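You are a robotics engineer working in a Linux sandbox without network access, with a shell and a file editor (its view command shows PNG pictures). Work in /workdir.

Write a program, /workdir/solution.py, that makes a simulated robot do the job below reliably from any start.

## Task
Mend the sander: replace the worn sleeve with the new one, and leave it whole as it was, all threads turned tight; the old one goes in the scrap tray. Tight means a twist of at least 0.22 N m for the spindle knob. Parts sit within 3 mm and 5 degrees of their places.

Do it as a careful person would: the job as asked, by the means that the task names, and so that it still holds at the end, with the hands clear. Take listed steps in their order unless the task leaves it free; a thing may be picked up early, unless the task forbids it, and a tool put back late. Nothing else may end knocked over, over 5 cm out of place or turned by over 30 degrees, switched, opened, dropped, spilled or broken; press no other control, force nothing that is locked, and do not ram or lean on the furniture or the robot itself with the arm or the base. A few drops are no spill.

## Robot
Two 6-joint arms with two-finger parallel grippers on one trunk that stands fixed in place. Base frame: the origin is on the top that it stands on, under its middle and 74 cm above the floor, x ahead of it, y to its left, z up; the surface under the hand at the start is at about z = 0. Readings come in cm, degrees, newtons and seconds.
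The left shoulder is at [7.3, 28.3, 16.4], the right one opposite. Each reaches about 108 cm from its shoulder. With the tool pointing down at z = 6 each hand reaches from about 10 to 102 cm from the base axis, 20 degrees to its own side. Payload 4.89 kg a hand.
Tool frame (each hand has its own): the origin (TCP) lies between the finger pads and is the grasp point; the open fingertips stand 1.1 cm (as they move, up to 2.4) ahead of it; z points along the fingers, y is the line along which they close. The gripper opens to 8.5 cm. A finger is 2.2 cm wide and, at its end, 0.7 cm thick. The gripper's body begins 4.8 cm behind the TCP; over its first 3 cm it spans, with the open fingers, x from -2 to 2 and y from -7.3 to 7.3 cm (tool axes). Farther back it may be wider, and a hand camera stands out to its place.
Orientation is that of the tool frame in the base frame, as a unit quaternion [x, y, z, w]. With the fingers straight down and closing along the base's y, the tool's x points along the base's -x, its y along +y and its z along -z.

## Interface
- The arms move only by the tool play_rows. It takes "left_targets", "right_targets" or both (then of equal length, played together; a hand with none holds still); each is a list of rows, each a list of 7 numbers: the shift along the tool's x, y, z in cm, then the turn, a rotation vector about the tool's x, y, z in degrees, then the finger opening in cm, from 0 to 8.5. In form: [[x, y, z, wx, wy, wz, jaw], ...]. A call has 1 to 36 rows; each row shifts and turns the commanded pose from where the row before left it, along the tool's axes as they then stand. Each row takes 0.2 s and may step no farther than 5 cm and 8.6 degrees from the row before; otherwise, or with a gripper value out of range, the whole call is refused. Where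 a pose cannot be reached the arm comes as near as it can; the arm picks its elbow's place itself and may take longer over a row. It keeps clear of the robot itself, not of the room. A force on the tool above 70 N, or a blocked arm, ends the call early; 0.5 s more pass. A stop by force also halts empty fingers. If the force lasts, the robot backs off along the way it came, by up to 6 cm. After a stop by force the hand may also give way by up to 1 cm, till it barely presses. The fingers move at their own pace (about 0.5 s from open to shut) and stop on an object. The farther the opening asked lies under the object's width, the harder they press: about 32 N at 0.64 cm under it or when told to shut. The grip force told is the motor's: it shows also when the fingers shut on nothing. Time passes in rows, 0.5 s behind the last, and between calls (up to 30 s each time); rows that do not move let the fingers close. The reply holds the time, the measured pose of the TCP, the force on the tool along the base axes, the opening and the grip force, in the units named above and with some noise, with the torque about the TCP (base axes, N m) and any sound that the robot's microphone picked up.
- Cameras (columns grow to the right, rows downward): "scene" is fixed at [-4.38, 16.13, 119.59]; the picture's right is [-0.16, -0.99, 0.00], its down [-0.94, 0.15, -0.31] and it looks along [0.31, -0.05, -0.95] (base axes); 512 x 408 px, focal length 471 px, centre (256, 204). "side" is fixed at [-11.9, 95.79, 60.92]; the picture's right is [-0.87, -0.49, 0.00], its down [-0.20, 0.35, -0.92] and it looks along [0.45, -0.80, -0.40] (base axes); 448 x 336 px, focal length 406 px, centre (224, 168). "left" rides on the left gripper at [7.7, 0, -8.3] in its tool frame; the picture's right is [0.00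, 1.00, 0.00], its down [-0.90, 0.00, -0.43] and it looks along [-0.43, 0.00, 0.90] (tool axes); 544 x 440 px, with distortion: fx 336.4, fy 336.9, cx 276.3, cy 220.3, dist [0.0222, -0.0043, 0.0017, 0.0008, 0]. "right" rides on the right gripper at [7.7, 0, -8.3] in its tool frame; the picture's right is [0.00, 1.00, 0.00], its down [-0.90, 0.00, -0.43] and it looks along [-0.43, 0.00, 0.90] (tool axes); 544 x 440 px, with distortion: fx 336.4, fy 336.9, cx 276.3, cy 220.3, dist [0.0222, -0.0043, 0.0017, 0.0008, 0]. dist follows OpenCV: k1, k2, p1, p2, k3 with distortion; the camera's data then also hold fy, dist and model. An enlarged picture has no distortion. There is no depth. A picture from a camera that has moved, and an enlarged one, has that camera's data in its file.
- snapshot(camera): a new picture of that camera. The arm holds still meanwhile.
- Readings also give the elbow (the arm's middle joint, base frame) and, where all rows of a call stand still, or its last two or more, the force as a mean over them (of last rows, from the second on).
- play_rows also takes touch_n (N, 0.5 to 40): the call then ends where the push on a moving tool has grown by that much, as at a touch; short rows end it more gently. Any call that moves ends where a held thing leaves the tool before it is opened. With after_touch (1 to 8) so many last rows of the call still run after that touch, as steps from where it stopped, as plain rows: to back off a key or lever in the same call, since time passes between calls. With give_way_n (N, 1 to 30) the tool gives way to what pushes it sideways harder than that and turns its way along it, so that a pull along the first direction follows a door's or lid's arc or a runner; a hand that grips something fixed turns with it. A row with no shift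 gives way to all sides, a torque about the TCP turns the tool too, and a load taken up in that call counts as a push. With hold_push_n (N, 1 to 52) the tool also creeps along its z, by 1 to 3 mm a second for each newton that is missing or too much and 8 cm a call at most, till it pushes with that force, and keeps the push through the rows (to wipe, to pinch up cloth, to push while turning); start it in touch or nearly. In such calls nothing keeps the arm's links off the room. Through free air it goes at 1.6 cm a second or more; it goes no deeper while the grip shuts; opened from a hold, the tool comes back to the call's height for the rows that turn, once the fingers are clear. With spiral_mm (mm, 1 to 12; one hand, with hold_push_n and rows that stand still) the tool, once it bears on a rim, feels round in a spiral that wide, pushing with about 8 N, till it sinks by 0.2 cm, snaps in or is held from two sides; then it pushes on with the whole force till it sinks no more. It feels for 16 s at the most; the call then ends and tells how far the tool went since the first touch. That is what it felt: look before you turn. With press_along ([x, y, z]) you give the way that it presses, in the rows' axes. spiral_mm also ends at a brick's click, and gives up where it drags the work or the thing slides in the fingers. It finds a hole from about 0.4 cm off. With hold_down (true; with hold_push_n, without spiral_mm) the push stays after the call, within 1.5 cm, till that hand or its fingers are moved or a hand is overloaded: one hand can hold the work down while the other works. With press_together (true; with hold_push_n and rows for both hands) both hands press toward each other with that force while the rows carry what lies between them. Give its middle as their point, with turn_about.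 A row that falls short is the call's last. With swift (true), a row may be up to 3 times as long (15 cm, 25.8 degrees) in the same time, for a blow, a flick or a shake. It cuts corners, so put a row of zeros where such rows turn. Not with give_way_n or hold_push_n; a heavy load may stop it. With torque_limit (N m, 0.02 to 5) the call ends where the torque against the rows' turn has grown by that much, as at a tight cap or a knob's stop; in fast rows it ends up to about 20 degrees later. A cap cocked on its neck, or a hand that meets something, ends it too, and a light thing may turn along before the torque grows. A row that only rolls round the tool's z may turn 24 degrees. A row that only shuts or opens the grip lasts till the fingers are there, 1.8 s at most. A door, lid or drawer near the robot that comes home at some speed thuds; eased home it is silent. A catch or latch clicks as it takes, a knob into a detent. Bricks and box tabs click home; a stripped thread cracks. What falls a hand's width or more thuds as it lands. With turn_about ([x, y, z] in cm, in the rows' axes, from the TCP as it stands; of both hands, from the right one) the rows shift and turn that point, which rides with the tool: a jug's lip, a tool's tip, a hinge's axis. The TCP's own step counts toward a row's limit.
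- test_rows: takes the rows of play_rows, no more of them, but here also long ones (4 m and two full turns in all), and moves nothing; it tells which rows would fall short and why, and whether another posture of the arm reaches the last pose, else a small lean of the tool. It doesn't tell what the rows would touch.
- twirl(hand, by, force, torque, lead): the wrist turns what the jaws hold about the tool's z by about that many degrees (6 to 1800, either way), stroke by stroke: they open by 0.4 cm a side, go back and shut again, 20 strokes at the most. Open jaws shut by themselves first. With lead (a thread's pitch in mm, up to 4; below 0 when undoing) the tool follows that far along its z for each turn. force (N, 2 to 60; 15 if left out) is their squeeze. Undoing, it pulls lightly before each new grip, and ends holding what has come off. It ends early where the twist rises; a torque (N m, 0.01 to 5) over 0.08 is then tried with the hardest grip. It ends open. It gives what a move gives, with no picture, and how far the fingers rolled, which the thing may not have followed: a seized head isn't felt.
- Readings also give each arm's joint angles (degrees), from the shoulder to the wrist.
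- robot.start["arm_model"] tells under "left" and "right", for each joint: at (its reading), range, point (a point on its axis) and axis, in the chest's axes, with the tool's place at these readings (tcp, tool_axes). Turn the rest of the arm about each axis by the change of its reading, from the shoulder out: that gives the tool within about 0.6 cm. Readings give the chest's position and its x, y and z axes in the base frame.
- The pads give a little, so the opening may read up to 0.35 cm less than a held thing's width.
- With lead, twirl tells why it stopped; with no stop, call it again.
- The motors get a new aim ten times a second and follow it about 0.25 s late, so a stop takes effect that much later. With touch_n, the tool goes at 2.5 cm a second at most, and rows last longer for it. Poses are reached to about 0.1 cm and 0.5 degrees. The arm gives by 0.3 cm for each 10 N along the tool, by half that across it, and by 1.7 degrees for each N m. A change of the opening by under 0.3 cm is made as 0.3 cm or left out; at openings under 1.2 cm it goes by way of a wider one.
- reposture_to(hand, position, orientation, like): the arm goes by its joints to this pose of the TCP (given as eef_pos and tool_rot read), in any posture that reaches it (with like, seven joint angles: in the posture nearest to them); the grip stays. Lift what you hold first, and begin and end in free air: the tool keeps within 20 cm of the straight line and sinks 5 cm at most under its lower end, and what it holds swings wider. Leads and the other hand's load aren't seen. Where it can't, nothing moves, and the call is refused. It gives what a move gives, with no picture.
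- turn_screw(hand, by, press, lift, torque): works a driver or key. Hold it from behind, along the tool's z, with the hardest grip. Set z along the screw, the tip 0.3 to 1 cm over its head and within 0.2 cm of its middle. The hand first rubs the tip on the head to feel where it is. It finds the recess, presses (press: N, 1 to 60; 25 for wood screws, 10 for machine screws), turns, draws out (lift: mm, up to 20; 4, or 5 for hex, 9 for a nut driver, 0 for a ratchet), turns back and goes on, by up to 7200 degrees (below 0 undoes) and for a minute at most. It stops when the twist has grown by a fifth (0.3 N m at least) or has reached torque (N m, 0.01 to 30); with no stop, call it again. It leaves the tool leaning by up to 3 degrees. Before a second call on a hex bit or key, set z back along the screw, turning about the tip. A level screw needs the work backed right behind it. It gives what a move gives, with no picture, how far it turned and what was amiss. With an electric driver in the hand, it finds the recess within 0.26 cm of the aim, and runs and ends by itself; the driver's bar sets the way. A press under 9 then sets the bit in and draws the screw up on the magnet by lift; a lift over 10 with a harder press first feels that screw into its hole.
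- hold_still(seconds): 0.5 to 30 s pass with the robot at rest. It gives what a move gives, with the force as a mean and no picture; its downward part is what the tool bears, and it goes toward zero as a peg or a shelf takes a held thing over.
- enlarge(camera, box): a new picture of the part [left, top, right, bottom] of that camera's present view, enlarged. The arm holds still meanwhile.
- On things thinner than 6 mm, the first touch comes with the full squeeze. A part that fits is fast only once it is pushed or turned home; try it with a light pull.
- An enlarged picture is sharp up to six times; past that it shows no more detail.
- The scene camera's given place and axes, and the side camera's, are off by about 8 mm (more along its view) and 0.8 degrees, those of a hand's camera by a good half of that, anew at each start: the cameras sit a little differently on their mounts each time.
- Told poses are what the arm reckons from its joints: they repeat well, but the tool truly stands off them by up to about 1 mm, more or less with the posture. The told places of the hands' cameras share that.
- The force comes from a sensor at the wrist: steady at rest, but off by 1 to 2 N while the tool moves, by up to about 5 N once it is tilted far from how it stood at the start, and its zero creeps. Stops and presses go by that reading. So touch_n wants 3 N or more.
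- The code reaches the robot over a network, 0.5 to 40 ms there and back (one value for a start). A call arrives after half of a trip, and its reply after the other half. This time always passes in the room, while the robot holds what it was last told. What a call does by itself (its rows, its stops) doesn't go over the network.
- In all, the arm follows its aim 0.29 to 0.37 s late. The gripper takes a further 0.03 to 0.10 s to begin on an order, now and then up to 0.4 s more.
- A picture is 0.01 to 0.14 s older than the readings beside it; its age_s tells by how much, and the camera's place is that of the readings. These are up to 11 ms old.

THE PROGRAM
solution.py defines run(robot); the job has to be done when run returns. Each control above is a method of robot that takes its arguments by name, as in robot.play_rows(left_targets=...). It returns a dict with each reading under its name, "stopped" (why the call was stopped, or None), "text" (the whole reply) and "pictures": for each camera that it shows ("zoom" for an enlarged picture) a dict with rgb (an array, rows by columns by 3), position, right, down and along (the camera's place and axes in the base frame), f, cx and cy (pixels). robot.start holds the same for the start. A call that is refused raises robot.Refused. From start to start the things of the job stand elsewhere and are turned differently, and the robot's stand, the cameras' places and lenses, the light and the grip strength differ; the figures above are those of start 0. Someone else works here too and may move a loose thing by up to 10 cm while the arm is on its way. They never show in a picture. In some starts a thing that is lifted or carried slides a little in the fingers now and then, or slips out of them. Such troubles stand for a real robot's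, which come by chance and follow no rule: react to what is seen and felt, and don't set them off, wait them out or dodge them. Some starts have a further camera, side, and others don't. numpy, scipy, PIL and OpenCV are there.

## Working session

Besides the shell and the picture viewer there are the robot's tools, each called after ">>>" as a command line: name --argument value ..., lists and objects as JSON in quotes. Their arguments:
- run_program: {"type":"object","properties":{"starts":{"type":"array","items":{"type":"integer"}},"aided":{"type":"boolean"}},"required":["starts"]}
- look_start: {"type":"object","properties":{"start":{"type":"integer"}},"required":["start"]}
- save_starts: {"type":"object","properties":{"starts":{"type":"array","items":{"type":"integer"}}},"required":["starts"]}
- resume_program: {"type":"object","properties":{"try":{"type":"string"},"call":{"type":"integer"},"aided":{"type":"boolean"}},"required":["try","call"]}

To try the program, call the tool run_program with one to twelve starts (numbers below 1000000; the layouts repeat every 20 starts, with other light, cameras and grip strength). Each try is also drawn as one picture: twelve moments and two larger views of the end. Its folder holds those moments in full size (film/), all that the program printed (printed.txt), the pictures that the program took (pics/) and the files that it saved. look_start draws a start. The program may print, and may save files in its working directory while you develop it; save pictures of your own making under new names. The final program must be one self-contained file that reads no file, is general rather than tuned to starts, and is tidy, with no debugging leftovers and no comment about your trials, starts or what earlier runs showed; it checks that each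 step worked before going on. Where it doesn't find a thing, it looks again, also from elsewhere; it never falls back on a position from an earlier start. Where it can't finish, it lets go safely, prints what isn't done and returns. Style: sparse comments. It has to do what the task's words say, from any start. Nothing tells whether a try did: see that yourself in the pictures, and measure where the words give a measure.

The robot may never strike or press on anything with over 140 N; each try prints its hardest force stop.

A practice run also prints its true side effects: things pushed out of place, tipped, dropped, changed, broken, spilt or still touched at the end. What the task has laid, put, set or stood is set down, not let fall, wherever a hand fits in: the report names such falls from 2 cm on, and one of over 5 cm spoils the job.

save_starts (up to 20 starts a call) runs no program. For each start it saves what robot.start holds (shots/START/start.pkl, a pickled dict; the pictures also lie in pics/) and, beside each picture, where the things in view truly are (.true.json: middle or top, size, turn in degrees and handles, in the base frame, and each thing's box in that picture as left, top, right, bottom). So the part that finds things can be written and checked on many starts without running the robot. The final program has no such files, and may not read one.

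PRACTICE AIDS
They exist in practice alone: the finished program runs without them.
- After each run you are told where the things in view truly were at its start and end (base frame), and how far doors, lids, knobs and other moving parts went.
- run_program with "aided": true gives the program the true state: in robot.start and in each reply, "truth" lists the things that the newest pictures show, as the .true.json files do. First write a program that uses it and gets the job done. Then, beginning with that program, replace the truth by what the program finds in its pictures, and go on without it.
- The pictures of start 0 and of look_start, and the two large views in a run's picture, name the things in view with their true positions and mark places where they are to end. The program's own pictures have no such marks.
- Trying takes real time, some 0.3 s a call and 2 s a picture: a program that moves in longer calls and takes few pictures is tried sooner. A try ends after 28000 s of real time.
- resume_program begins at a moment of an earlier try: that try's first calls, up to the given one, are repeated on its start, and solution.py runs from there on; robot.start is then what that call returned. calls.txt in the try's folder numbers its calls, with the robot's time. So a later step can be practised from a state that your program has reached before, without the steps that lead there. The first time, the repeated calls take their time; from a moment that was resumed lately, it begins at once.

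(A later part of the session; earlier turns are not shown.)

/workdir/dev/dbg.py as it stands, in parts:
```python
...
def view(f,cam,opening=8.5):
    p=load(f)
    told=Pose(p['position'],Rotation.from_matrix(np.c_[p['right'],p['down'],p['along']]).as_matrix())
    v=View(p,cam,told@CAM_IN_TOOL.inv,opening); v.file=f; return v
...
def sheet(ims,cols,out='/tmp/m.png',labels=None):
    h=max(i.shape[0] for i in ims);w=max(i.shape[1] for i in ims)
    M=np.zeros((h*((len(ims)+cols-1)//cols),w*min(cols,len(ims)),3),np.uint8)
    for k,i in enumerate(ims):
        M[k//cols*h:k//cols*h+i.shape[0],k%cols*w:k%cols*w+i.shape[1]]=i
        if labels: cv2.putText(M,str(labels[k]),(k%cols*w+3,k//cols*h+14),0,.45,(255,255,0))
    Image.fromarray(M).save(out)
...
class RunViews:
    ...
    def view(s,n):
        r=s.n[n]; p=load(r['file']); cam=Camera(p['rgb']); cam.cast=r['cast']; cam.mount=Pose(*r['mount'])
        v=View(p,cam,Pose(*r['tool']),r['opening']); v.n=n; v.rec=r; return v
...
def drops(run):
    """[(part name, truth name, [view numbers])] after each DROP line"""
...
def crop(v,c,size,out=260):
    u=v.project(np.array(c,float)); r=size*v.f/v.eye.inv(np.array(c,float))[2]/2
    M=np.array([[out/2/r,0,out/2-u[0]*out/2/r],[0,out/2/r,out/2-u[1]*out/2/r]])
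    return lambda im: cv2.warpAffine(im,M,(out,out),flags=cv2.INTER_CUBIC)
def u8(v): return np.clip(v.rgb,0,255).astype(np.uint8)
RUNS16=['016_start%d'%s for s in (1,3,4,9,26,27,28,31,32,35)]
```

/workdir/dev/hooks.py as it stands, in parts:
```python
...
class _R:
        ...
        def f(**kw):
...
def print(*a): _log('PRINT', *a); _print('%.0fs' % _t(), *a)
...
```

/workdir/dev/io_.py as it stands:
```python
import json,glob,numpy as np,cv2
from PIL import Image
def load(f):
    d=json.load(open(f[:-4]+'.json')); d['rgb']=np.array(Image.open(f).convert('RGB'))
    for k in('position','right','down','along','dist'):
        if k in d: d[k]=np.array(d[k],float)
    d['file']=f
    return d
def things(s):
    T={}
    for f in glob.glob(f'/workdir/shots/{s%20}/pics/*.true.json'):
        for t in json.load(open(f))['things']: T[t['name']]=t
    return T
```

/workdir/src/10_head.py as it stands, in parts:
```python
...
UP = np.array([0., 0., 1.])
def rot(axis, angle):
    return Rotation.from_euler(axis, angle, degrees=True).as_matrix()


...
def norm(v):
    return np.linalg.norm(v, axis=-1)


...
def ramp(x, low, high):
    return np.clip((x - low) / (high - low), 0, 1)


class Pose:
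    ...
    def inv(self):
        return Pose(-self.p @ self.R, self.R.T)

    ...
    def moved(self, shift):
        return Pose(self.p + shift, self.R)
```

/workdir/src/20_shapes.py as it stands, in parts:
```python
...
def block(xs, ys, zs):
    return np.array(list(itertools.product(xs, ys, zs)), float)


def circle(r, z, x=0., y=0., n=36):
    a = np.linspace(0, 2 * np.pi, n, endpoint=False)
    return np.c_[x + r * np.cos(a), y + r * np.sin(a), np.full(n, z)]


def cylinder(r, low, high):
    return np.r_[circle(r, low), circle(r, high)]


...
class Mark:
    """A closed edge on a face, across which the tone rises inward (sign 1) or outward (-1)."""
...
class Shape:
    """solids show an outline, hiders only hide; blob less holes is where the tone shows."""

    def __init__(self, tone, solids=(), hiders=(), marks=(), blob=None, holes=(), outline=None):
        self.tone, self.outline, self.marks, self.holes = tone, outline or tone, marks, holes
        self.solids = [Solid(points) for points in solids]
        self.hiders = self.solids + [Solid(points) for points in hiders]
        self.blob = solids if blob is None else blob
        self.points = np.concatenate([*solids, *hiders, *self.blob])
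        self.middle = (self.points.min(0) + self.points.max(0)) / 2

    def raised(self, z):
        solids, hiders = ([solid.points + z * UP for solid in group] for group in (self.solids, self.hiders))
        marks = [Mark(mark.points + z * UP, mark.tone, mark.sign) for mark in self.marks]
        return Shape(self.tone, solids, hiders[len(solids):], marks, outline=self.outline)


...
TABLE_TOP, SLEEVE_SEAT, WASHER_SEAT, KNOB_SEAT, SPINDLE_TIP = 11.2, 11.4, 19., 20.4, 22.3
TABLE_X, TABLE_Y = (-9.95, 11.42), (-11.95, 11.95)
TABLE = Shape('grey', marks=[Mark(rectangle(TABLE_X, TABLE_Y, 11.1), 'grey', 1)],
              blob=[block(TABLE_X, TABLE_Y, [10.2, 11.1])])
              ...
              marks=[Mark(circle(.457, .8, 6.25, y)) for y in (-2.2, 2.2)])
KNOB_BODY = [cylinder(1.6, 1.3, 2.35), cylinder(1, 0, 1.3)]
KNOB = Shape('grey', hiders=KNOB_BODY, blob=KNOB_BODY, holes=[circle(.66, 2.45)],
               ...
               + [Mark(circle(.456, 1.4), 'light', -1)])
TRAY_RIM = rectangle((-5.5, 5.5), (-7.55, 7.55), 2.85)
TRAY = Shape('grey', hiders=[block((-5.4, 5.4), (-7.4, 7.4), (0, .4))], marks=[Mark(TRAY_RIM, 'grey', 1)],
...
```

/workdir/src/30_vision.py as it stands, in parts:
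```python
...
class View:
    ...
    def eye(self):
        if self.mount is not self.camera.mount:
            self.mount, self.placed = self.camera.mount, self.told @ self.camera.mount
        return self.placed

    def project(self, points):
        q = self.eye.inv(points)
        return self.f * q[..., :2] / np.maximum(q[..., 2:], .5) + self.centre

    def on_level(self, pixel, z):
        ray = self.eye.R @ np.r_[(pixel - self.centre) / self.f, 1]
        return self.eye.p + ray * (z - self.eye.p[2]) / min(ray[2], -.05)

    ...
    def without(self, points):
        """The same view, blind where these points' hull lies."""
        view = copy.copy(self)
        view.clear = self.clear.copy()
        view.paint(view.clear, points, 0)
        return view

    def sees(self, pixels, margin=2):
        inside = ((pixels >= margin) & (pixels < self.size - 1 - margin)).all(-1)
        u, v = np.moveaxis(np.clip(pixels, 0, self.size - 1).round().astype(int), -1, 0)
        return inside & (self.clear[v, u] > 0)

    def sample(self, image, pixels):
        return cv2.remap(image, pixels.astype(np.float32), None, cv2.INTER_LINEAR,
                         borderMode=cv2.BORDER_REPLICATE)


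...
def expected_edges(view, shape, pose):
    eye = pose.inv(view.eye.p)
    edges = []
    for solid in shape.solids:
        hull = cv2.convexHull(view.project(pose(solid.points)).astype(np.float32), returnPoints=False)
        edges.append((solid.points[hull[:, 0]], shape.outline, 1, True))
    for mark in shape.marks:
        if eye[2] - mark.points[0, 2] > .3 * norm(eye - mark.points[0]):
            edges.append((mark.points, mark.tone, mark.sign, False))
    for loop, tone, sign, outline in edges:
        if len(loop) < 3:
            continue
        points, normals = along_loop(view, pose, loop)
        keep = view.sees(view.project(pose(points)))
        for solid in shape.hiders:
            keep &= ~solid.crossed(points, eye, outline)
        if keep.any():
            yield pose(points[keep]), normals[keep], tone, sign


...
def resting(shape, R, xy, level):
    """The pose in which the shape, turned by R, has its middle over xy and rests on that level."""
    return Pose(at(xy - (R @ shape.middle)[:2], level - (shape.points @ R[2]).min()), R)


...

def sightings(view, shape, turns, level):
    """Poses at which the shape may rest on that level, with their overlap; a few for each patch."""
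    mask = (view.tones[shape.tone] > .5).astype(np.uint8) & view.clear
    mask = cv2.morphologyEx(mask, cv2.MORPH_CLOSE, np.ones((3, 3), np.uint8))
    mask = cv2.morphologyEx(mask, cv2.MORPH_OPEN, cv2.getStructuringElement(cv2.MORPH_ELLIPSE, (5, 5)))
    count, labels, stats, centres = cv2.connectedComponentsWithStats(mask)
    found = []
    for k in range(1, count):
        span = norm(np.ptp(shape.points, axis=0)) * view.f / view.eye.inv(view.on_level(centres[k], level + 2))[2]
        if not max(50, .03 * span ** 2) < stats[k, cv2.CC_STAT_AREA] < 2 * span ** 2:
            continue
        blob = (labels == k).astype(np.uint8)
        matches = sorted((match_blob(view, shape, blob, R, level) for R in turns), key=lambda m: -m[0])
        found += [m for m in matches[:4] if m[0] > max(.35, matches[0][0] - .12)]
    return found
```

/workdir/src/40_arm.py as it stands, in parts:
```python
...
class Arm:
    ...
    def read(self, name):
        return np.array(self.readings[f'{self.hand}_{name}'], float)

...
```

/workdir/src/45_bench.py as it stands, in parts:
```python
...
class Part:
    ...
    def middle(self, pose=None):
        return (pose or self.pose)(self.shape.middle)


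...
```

View /tmp/m.png

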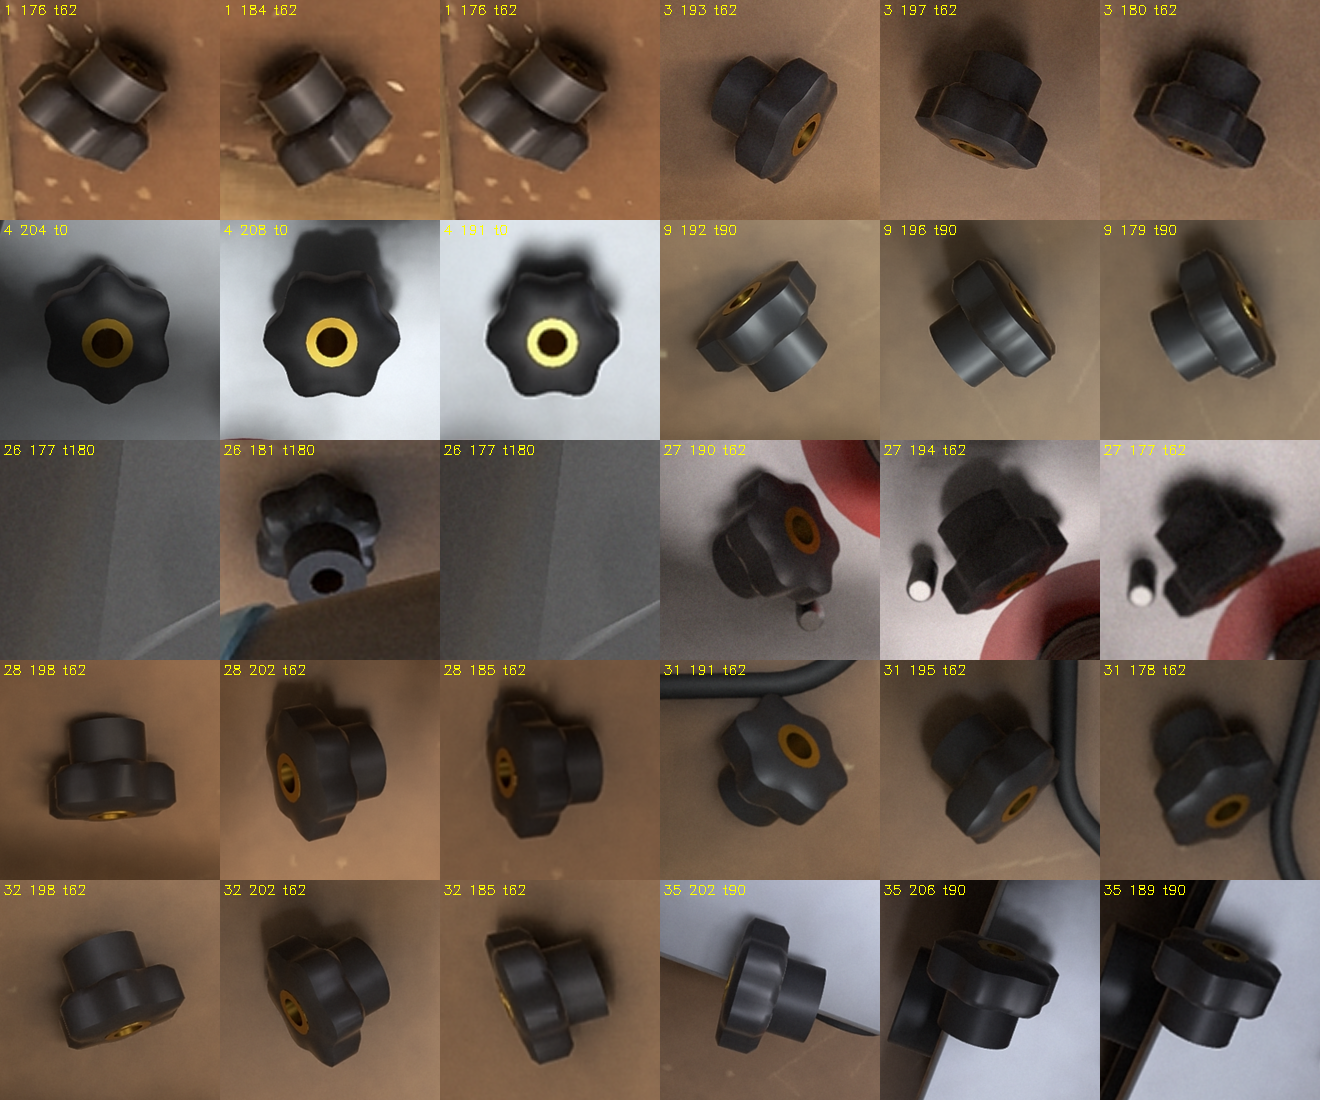

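```bash
cd /workdir; python3 - <<'E'
exec(open('/workdir/dev/dbg.py').read())
ims=[];lab=[]
for part,size in (('washer',9),('worn sleeve',16)):
  for run in RUNS16:
    R,D=drops(run)
    for a,b,ns in D:
        if a!=part: continue
        z=[n for n in ns if R.n[n]['zoom'] and b in R.n[n]['truth']]; w=[n for n in ns if not R.n[n]['zoom'] and b in R.n[n]['truth']]
        for n in w[:1]+(z[-2:-1] if part=='washer' else w[-2:-1]):
            v=R.view(n); t=v.rec['truth'][b]
            ims.append(crop(v,t['centre'],size,170)(u8(v))); lab.append('%s %d t%d'%(run[9:],n,t['tilt']))
sheet(ims,8,labels=lab); print(t)
E
```

```text
{'name': 'worn sleeve', 'centre': [24.0, 16.3, 15.0], 'size': [4.3, 4.3, 7.6], 'yaw': -73.0, 'tilt': 0, 'foot_top_z': [11.2, 18.8]}
```

View /tmp/m.png

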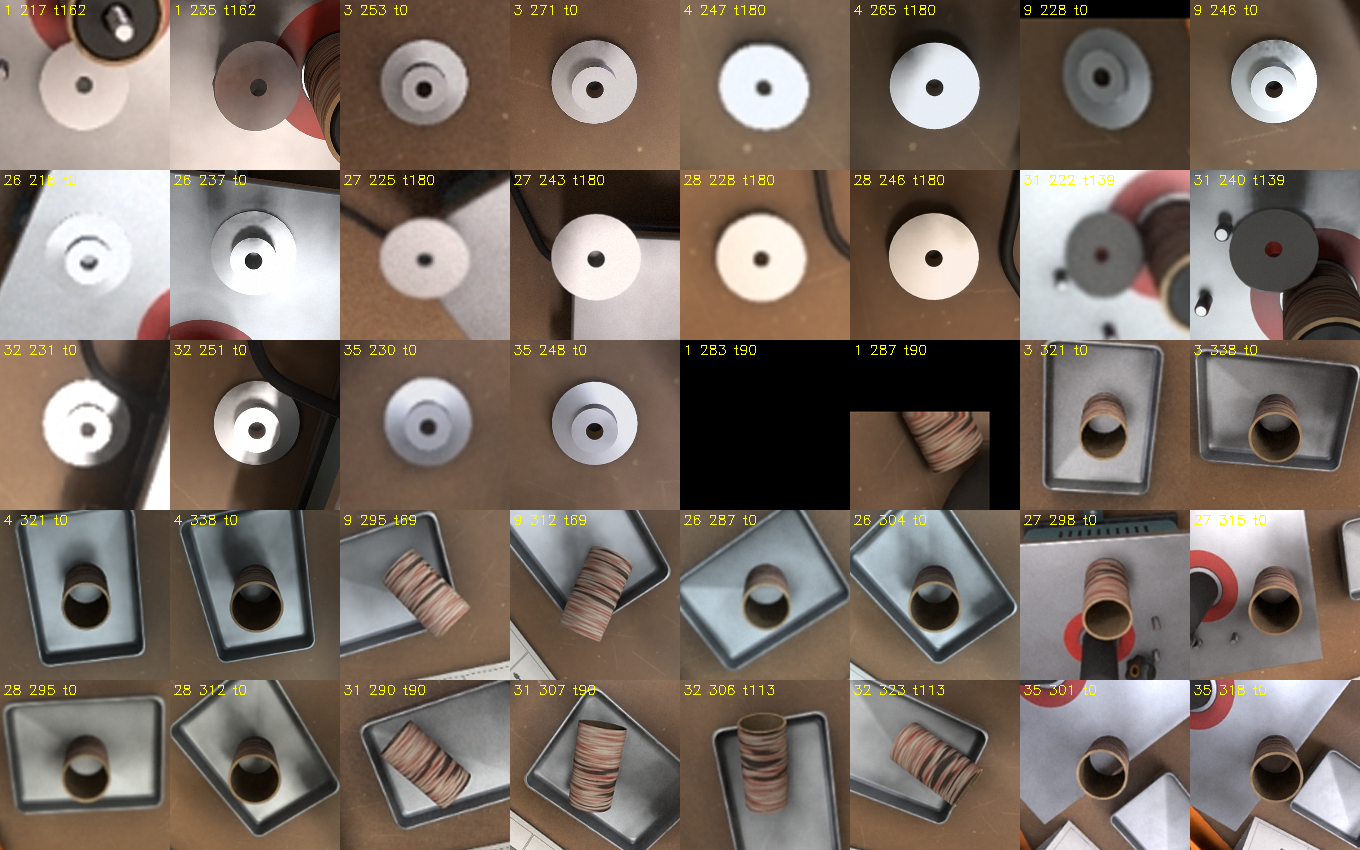

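```bash
cd /workdir; python3 - <<'E'
p='src/20_shapes.py'; s=open(p).read()
s=s.replace('''    """solids show an outline, hiders only hide; blob less holes is where the tone shows."""

    def __init__(self, tone, solids=(), hiders=(), marks=(), blob=None, holes=(), outline=None):
        self.tone, self.outline, self.marks, self.holes = tone, outline or tone, marks, holes
''','''    """solids show an outline in the tone, hiders only hide; blob less holes is where the tone shows."""

    def __init__(self, tone='any', solids=(), hiders=(), marks=(), blob=None, holes=()):
        self.tone, self.marks, self.holes = tone, marks, holes
''')
s=s.replace(", marks, outline=self.outline)",", marks)")
old=s[s.index("KNOB_BODY ="):s.index("TRAY_RIM =")]
new='''KNOB_INSERT = [Mark(circle(.661, 2.45), 'brass'), Mark(circle(.412, 2.45), 'light', -1)]
KNOB_TOP = Shape(hiders=[cylinder(1.6, 1.3, 2.35), cylinder(1, 0, 1.3)], marks=KNOB_INSERT)
LOBES = np.array([[r * np.sin(a), r * np.cos(a), z] for r, z in ((1.5, 1.3), (1.66, 1.45), (1.66, 2.15), (1.5, 2.33))
                  for a in np.radians(np.add.outer(range(0, 360, 60), (-7, 7))).flat])
KNOB = Shape(solids=[LOBES, cylinder(1.02, 0, 1.3)], marks=[*KNOB_INSERT, Mark(circle(.42, 0), 'light', -1)])
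SLEEVE_RIM = [Mark(circle(2.14, 7.6), 'light'), Mark(circle(1.935, 7.6), 'light', -1)]
NEW_SLEEVE = Shape('red', [cylinder(2.14, 0, 7.3)], [cylinder(2.2, 7.3, 7.58)], SLEEVE_RIM,
                   blob=[cylinder(2.14, 0, 7.6)], holes=[circle(2.14, 7.6), circle(2.14, 0)[::-1]])
WORN_SLEEVE = Shape(solids=[cylinder(2.14, 0, 7.6)], marks=[Mark(circle(1.935, z), 'light', -1) for z in (0, 7.6)])
WASHER = Shape(hiders=[cylinder(1.17, .3, 1.4), cylinder(2.29, 0, .33)],
               marks=[*(Mark(circle(r, z)) for r, z in ((2.31, 0), (2.31, .35), (1.19, .35), (1.208, 1.4))),
                      *(Mark(circle(.456, z), 'light', -1) for z in (0, 1.4))])
'''
s=s.replace(old,new)
open(p,'w').write(s)
p='src/30_vision.py'; s=open(p).read()
s=s.replace("shape.outline, 1, True))","shape.tone, 1, True))")
s=s.replace("if eye[2] - mark.points[0, 2] > .3 * norm","if abs(eye[2] - mark.points[0, 2]) > .3 * norm")
s=s.replace("def sightings(view, shape, turns, level):\n    \"\"\"Poses at which the shape may rest on that level, with their overlap; a few for each patch.\"\"\"",
"def by_colour(view, shape, turns, level):\n    \"\"\"Poses at which the shape may rest on that level, with their overlap; a few for each patch of its tone.\"\"\"")
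s+='''

def edge_field(view, blur):
    """The picture's edges as vectors at twice their normal's angle, each edge of about the same weight."""
    level = cv2.GaussianBlur(view.tones['any'], (0, 0), 1)
    gx, gy = (cv2.Sobel(level, -1, *way, scale=1 / 8) for way in ((1, 0), (0, 1)))
    field = np.dstack([(gx * gx - gy * gy).mean(2), (2 * gx * gy).mean(2)])
    size = norm(field)
    field *= (ramp(np.sqrt(size), .012, .05) * view.clear / (size + 1e-9))[..., None]
    return cv2.GaussianBlur(field, (0, 0), blur)


def by_edges(view, shape, turns, level):
    """Poses at which the shape, resting on that level, would explain edges in the picture, with a score."""
    centre = view.on_level(view.centre * [1, .7], level)
    scale = view.f / view.eye.inv(centre)[2]
    field = edge_field(view, .15 * scale)
    steps = np.arange(-44, 44, .4)
    shifts = block(steps, steps, [0])
    pixels = view.project(centre + shifts + shape.middle[2] * UP)
    busy = cv2.blur(norm(field), (int(5 * scale),) * 2)
    near = (view.sample(busy, pixels.reshape(len(steps), -1, 2)).ravel() > .1) & view.sees(pixels)
    shifts = shifts[near & (norm(centre + shifts - view.eye.p) < 1.6 * (view.eye.p[2] - level))][:30000]
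    plain = copy.copy(view)
    plain.clear = np.ones_like(view.clear)
    found = []
    for R in turns if len(shifts) else ():
        pose = resting(shape, R, centre[:2], level)
        points, normals = (np.concatenate(group) for group in list(zip(*expected_edges(plain, shape, pose)))[:2])
        some = slice(None, None, 1 + len(points) // 40)
        u, v = normals[some].T
        met = view.sample(field, view.project(points[some] + shifts[:, None]))
        score = (met[..., 0] @ (u * u - v * v) + met[..., 1] @ (2 * u * v)) / len(u)
        for _ in range(3):
            best = shifts[score.argmax()]
            found.append((score.max(), pose.moved(best)))
            score[norm(shifts - best) < 2] = -1
    return found
'''
open(p,'w').write(s)
E
cat > dev/t_edges.py <<'E'
exec(open('/workdir/dev/dbg.py').read())
import time
def turns(rests,step,sym=360): return [rot('z',y)@rot('y',t)@rot('z',ph) for t,phs in rests for ph in phs for y in ([0] if t%180==0 else range(0,360,step))]
P={'knob':(KNOB,turns([(0,(0,15,30,45)),(180,(0,15,30,45)),(62,(0,)),(90,(0,))],15)),
   'washer':(WASHER,turns([(0,(0,)),(180,(0,))],15)),
   'worn sleeve':(WORN_SLEEVE,turns([(0,(0,)),(90,(0,)),(68,(0,))],15))}
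for name in sys.argv[1:]:
  shape,T=P[name]
  for run in RUNS16:
    R,D=drops(run)
    sander=Pose(*[f for r in R.recs for f in r['fits'] if f[0]=='sander'][-1][3])
    for a,b,ns in D:
        if a!=name: continue
        for n in [n for n in ns if not R.n[n]['zoom'] and b in R.n[n]['truth']][:3]:
            v=R.view(n); t=v.rec['truth'][b]; c=np.array(t['centre']); t0=time.time(); F=[]
            for k,o in v.rec['truth'].items():
                if k in('spindle guard','new sleeve','spindle knob','collar washer') and k!=b:
                    v=v.without(np.array(o['centre'])+block(*[(-max(o['size'])/2,max(o['size'])/2)]*3)*.8) if norm(np.array(o['centre'])-c)>9 else v
            for level in (0,TABLE_TOP):
                shown=v.without(sander(cylinder(2.3,11.2,22) if level else TABLE.points))
                for s,p in by_edges(shown,shape,T,level):
                    m=p(shape.middle); q=sander.inv(m); on=TABLE_X[0]<q[0]<TABLE_X[1] and abs(q[1])<12
                    if on==bool(level): F.append((s,p,shown))
            F.sort(key=lambda f:-f[0]); t1=time.time()-t0
            spots=[]
            for s,p,sh in F:
                if all(norm(p(shape.middle)-q[1](shape.middle))>2 for q in spots): spots.append((s,p,sh))
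            rank=[i for i,q in enumerate(spots) if norm(q[1](shape.middle)-c)<1.5]
            i=rank[0] if rank else None
            print(run[4:],n,'t',t['tilt'],'z',c[2],'px',v.project(c).round(),'rank',i,'%.2f tilt %.0f err %.1f'%(spots[i][0],spots[i][1].tilt,norm(spots[i][1](shape.middle)-c)) if rank else '', 'others',np.array([q[0] for j,q in enumerate(spots[:4]) if j!=i]).round(2),'%.1fs'%t1)
E
python3 dev/t_edges.py knob washer "worn sleeve"
```

```text
start1 175 t 62 z 1.5 px [ 76. 258.] rank 26 0.30 tilt 90 err 0.6 others [0.57 0.56 0.55 0.54] 1.8s
start1 179 t 62 z 1.5 px [ 107. -170.] rank None  others [0.48 0.48 0.47 0.47] 1.4s
start1 183 t 62 z 1.5 px [369. 334.] rank 5 0.52 tilt 62 err 0.6 others [0.6  0.54 0.54 0.53] 1.6s
start3 179 t 62 z 1.5 px [276. 170.] rank 2 0.58 tilt 90 err 0.3 others [0.64 0.58 0.58] 1.8s
start3 183 t 62 z 1.5 px [275. 157.] rank 0 0.54 tilt 62 err 0.2 others [0.54 0.49 0.48] 1.2s
start3 187 t 62 z 1.5 px [288. 170.] rank 0 0.64 tilt 62 err 0.3 others [0.45 0.44 0.44] 1.7s
start4 190 t 0 z 12.4 px [269. 182.] rank 0 0.67 tilt 0 err 0.3 others [0.6  0.59 0.57] 1.9s
start4 194 t 0 z 12.4 px [259. 157.] rank 0 0.70 tilt 0 err 0.2 others [0.58 0.54 0.54] 1.6s
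start4 198 t 0 z 12.4 px [296. 171.] rank 0 0.72 tilt 0 err 0.2 others [0.59 0.55 0.55] 2.0s
start9 178 t 90 z 1.6 px [222. 114.] rank 5 0.47 tilt 90 err 0.2 others [0.55 0.55 0.54 0.5 ] 1.9s
start9 182 t 90 z 1.6 px [324. 109.] rank 0 0.58 tilt 62 err 0.2 others [0.47 0.47 0.44] 1.4s
start9 186 t 90 z 1.6 px [233. 209.] rank 1 0.53 tilt 90 err 0.2 others [0.56 0.51 0.51] 1.8s
start26 176 t 180 z 1.2 px [507.  81.] rank None  others [0.49 0.47 0.45 0.43] 1.1s
start26 180 t 180 z 1.2 px [329. 322.] rank None  others [0.53 0.52 0.51 0.46] 1.1s
start26 184 t 180 z 1.2 px [ 174. -135.] rank None  others [0.46 0.42 0.36 0.35] 0.7s
start27 176 t 62 z 12.7 px [275. 201.] rank 0 0.65 tilt 62 err 0.1 others [0.57 0.56 0.56] 1.7s
start27 180 t 62 z 12.7 px [230. 162.] rank 0 0.71 tilt 62 err 0.2 others [0.58 0.52 0.52] 1.4s
start27 184 t 62 z 12.7 px [316. 162.] rank 0 0.59 tilt 90 err 0.3 others [0.56 0.55 0.54] 1.9s
start28 184 t 62 z 1.5 px [252. 153.] rank 1 0.56 tilt 62 err 0.5 others [0.56 0.54 0.54] 1.6s
start28 188 t 62 z 1.5 px [285. 140.] rank 0 0.66 tilt 62 err 0.2 others [0.57 0.51 0.51] 1.0s
start28 192 t 62 z 1.5 px [263. 186.] rank 0 0.64 tilt 62 err 0.1 others [0.52 0.49 0.48] 1.5s
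start31 177 t 62 z 1.5 px [235.  75.] rank 5 0.54 tilt 90 err 0.5 others [0.61 0.59 0.58 0.54] 1.4s
start31 181 t 62 z 1.5 px [349. 120.] rank 0 0.56 tilt 62 err 0.4 others [0.53 0.52 0.51] 1.2s
start31 185 t 62 z 1.5 px [201. 188.] rank 0 0.64 tilt 62 err 0.5 others [0.5  0.5  0.49] 1.7s
start32 184 t 62 z 1.5 px [145. 131.] rank 0 0.65 tilt 62 err 0.2 others [0.6  0.57 0.56] 1.6s
start32 188 t 62 z 1.5 px [313.   1.] rank 33 0.25 tilt 90 err 0.5 others [0.52 0.52 0.51 0.51] 1.2s
start32 192 t 62 z 1.5 px [258. 271.] rank 1 0.57 tilt 90 err 0.4 others [0.58 0.54 0.54] 1.6s
start35 188 t 90 z 12.8 px [303. 190.] rank 8 0.38 tilt 62 err 0.2 others [0.51 0.5  0.45 0.4 ] 1.6s
start35 192 t 90 z 12.8 px [275. 217.] rank 1 0.47 tilt 90 err 0.4 others [0.5  0.45 0.45] 1.2s
start35 196 t 90 z 12.8 px [271. 166.] rank 0 0.51 tilt 90 err 0.2 others [0.45 0.45 0.44] 1.6s
start1 217 t 162 z 12.2 px [300. 149.] rank 0 0.42 tilt 180 err 0.4 others [0.37 0.33 0.3 ] 0.2s
start1 221 t 162 z 12.2 px [285. 179.] rank 0 0.57 tilt 180 err 0.3 others [0.32 0.31 0.3 ] 0.2s
start1 225 t 162 z 12.2 px [296. 143.] rank 3 0.28 tilt 180 err 0.3 others [0.45 0.37 0.34] 0.2s
start3 253 t 0 z 0.7 px [279. 163.] rank 0 0.78 tilt 180 err 0.3 others [0.29 0.28] 0.2s
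start3 257 t 0 z 0.7 px [279. 161.] rank 0 0.75 tilt 180 err 0.2 others [0.41 0.3  0.29] 0.2s
start3 261 t 0 z 0.7 px [281. 164.] rank 0 0.68 tilt 0 err 0.2 others [0.47 0.32 0.26] 0.2s
start4 247 t 180 z 0.7 px [232. 183.] rank 0 0.82 tilt 180 err 0.2 others [0.33 0.31 0.28] 0.2s
start4 251 t 180 z 0.7 px [257. 115.] rank 0 0.86 tilt 180 err 0.0 others [0.4  0.39] 0.2s
start4 255 t 180 z 0.7 px [293. 206.] rank 0 0.85 tilt 180 err 0.2 others [0.42 0.33 0.29] 0.2s
start9 228 t 0 z 0.7 px [181.  24.] rank 0 0.82 tilt 0 err 0.3 others [0.36 0.36 0.35] 0.3s
start9 232 t 0 z 0.7 px [394.  64.] rank 0 0.77 tilt 180 err 0.2 others [0.34 0.34] 0.3s
start9 236 t 0 z 0.7 px [146. 140.] rank 0 0.72 tilt 180 err 0.3 others [0.46 0.38 0.36] 0.2s
start26 218 t 0 z 11.9 px [288. 167.] rank 3 0.34 tilt 0 err 0.4 others [0.51 0.36 0.34] 0.2s
start26 222 t 0 z 11.9 px [263. 170.] rank None  others [0.47 0.41 0.37] 0.2s
start26 226 t 0 z 11.9 px [291. 165.] rank 4 0.26 tilt 0 err 0.2 others [0.33 0.29 0.28 0.27] 0.2s
start27 225 t 180 z 11.9 px [272. 228.] rank 0 0.76 tilt 180 err 0.1 others [0.44 0.29 0.27] 0.2s
start27 229 t 180 z 11.9 px [227. 184.] rank 0 0.56 tilt 180 err 0.3 others [0.32 0.3  0.29] 0.2s
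start27 233 t 180 z 11.9 px [308. 213.] rank 0 0.59 tilt 180 err 0.2 others [0.42 0.33 0.27] 0.2s
start28 228 t 180 z 0.7 px [265. 167.] rank 0 0.85 tilt 180 err 0.3 others [0.35 0.32 0.27] 0.2s
start28 232 t 180 z 0.7 px [268. 149.] rank 0 0.77 tilt 180 err 0.2 others [0.32 0.31 0.28] 0.2s
start28 236 t 180 z 0.7 px [277. 173.] rank 0 0.84 tilt 180 err 0.3 others [0.36 0.29] 0.2s
start31 222 t 139 z 12.5 px [315. 200.] rank 0 0.41 tilt 180 err 0.7 others [0.41 0.41 0.35] 0.2s
start31 226 t 139 z 12.5 px [225. 196.] rank 0 0.66 tilt 180 err 0.6 others [0.49 0.41 0.36] 0.2s
start31 230 t 139 z 12.5 px [339. 160.] rank 1 0.38 tilt 180 err 0.8 others [0.49 0.36 0.29] 0.2s
start32 231 t 0 z 0.7 px [291. 160.] rank 0 0.71 tilt 180 err 0.3 others [0.31 0.27 0.27] 0.2s
start32 235 t 0 z 0.7 px [278. 168.] rank 0 0.68 tilt 180 err 0.2 others [0.31 0.29 0.27] 0.2s
start32 239 t 0 z 0.7 px [285. 151.] rank None  others [0.38 0.26 0.26 0.24] 0.2s
start35 230 t 0 z 0.7 px [275. 136.] rank 0 0.76 tilt 0 err 0.1 others [0.35 0.28] 0.2s
start35 234 t 0 z 0.7 px [298. 160.] rank 0 0.78 tilt 0 err 0.0 others [0.27 0.26 0.22] 0.2s
start35 238 t 0 z 0.7 px [276. 134.] rank 0 0.73 tilt 180 err 0.3 others [0.35 0.29] 0.2s
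start1 283 t 90 z 2.1 px [126. -93.] rank None  others [0.52 0.49 0.48 0.48] 1.2s
start1 287 t 90 z 2.1 px [498.  11.] rank None  others [0.51 0.49 0.49 0.48] 1.5s
start1 291 t 90 z 2.1 px [ 136. -101.] rank None  others [0.54 0.51 0.5  0.49] 1.2s
start3 321 t 0 z 4.2 px [273. 171.] rank 0 0.84 tilt 0 err 0.4 others [0.52 0.48 0.47] 1.6s
start3 325 t 0 z 4.2 px [273. 175.] rank 0 0.73 tilt 0 err 0.5 others [0.62 0.53 0.45] 1.6s
start3 329 t 0 z 4.2 px [273. 172.] rank 0 0.79 tilt 0 err 0.5 others [0.53 0.51 0.51] 1.6s
start4 321 t 0 z 4.2 px [281. 167.] rank 0 0.82 tilt 0 err 0.5 others [0.6  0.54 0.52] 1.8s
start4 325 t 0 z 4.2 px [280. 170.] rank 0 0.81 tilt 0 err 0.4 others [0.59 0.51 0.49] 1.4s
start4 329 t 0 z 4.2 px [279. 166.] rank 0 0.85 tilt 0 err 0.4 others [0.62 0.6  0.57] 1.5s
start9 295 t 69 z 3.8 px [318. 161.] rank 13 0.36 tilt 0 err 1.2 others [0.54 0.53 0.51 0.5 ] 1.8s
start9 299 t 69 z 3.8 px [278. 195.] rank 2 0.45 tilt 68 err 0.4 others [0.58 0.45 0.41] 2.0s
start9 303 t 69 z 3.8 px [313. 144.] rank 2 0.50 tilt 68 err 0.4 others [0.51 0.51 0.5 ] 1.7s
start26 287 t 0 z 4.2 px [275. 163.] rank 0 0.87 tilt 0 err 0.4 others [0.54 0.54 0.54] 1.5s
start26 291 t 0 z 4.2 px [273. 167.] rank 0 0.81 tilt 0 err 0.4 others [0.57 0.53 0.46] 1.7s
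start26 295 t 0 z 4.2 px [275. 164.] rank 0 0.84 tilt 0 err 0.5 others [0.54 0.53 0.51] 1.5s
start27 298 t 0 z 15.0 px [282. 255.] rank 0 0.56 tilt 0 err 0.2 others [0.5  0.5  0.48] 1.3s
start27 302 t 0 z 15.0 px [218. 209.] rank 0 0.80 tilt 0 err 0.2 others [0.53 0.52 0.49] 1.5s
start27 306 t 0 z 15.0 px [280. 255.] rank 0 0.59 tilt 0 err 0.2 others [0.51 0.48 0.46] 1.2s
start28 295 t 0 z 4.2 px [274. 167.] rank 0 0.77 tilt 0 err 0.5 others [0.67 0.62 0.55] 1.8s
start28 299 t 0 z 4.2 px [275. 168.] rank 0 0.91 tilt 0 err 0.4 others [0.6  0.54 0.51] 1.9s
start28 303 t 0 z 4.2 px [271. 166.] rank 0 0.77 tilt 0 err 0.6 others [0.54 0.54 0.52] 1.7s
start31 290 t 90 z 2.6 px [255. 168.] rank 0 0.55 tilt 90 err 0.7 others [0.5  0.5  0.47] 1.6s
start31 294 t 90 z 2.6 px [267. 143.] rank 0 0.64 tilt 90 err 0.6 others [0.51 0.49 0.48] 1.8s
start31 298 t 90 z 2.6 px [259. 174.] rank 1 0.53 tilt 68 err 1.0 others [0.53 0.52 0.51] 1.5s
start32 306 t 113 z 3.9 px [262.  72.] rank 0 0.55 tilt 68 err 0.5 others [0.55 0.46 0.45] 1.3s
start32 310 t 113 z 3.9 px [366. 157.] rank 3 0.42 tilt 68 err 0.5 others [0.49 0.47 0.44] 1.5s
start32 314 t 113 z 3.9 px [270.  69.] rank 1 0.49 tilt 68 err 0.5 others [0.52 0.48 0.47] 1.3s
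start35 301 t 0 z 15.0 px [246. 145.] rank 0 0.72 tilt 0 err 0.4 others [0.52 0.5  0.48] 1.9s
start35 305 t 0 z 15.0 px [336. 166.] rank 0 0.76 tilt 0 err 0.2 others [0.55 0.48 0.48] 2.1s
start35 309 t 0 z 15.0 px [232. 227.] rank 0 0.78 tilt 0 err 0.1 others [0.51 0.48 0.46] 1.5s
```

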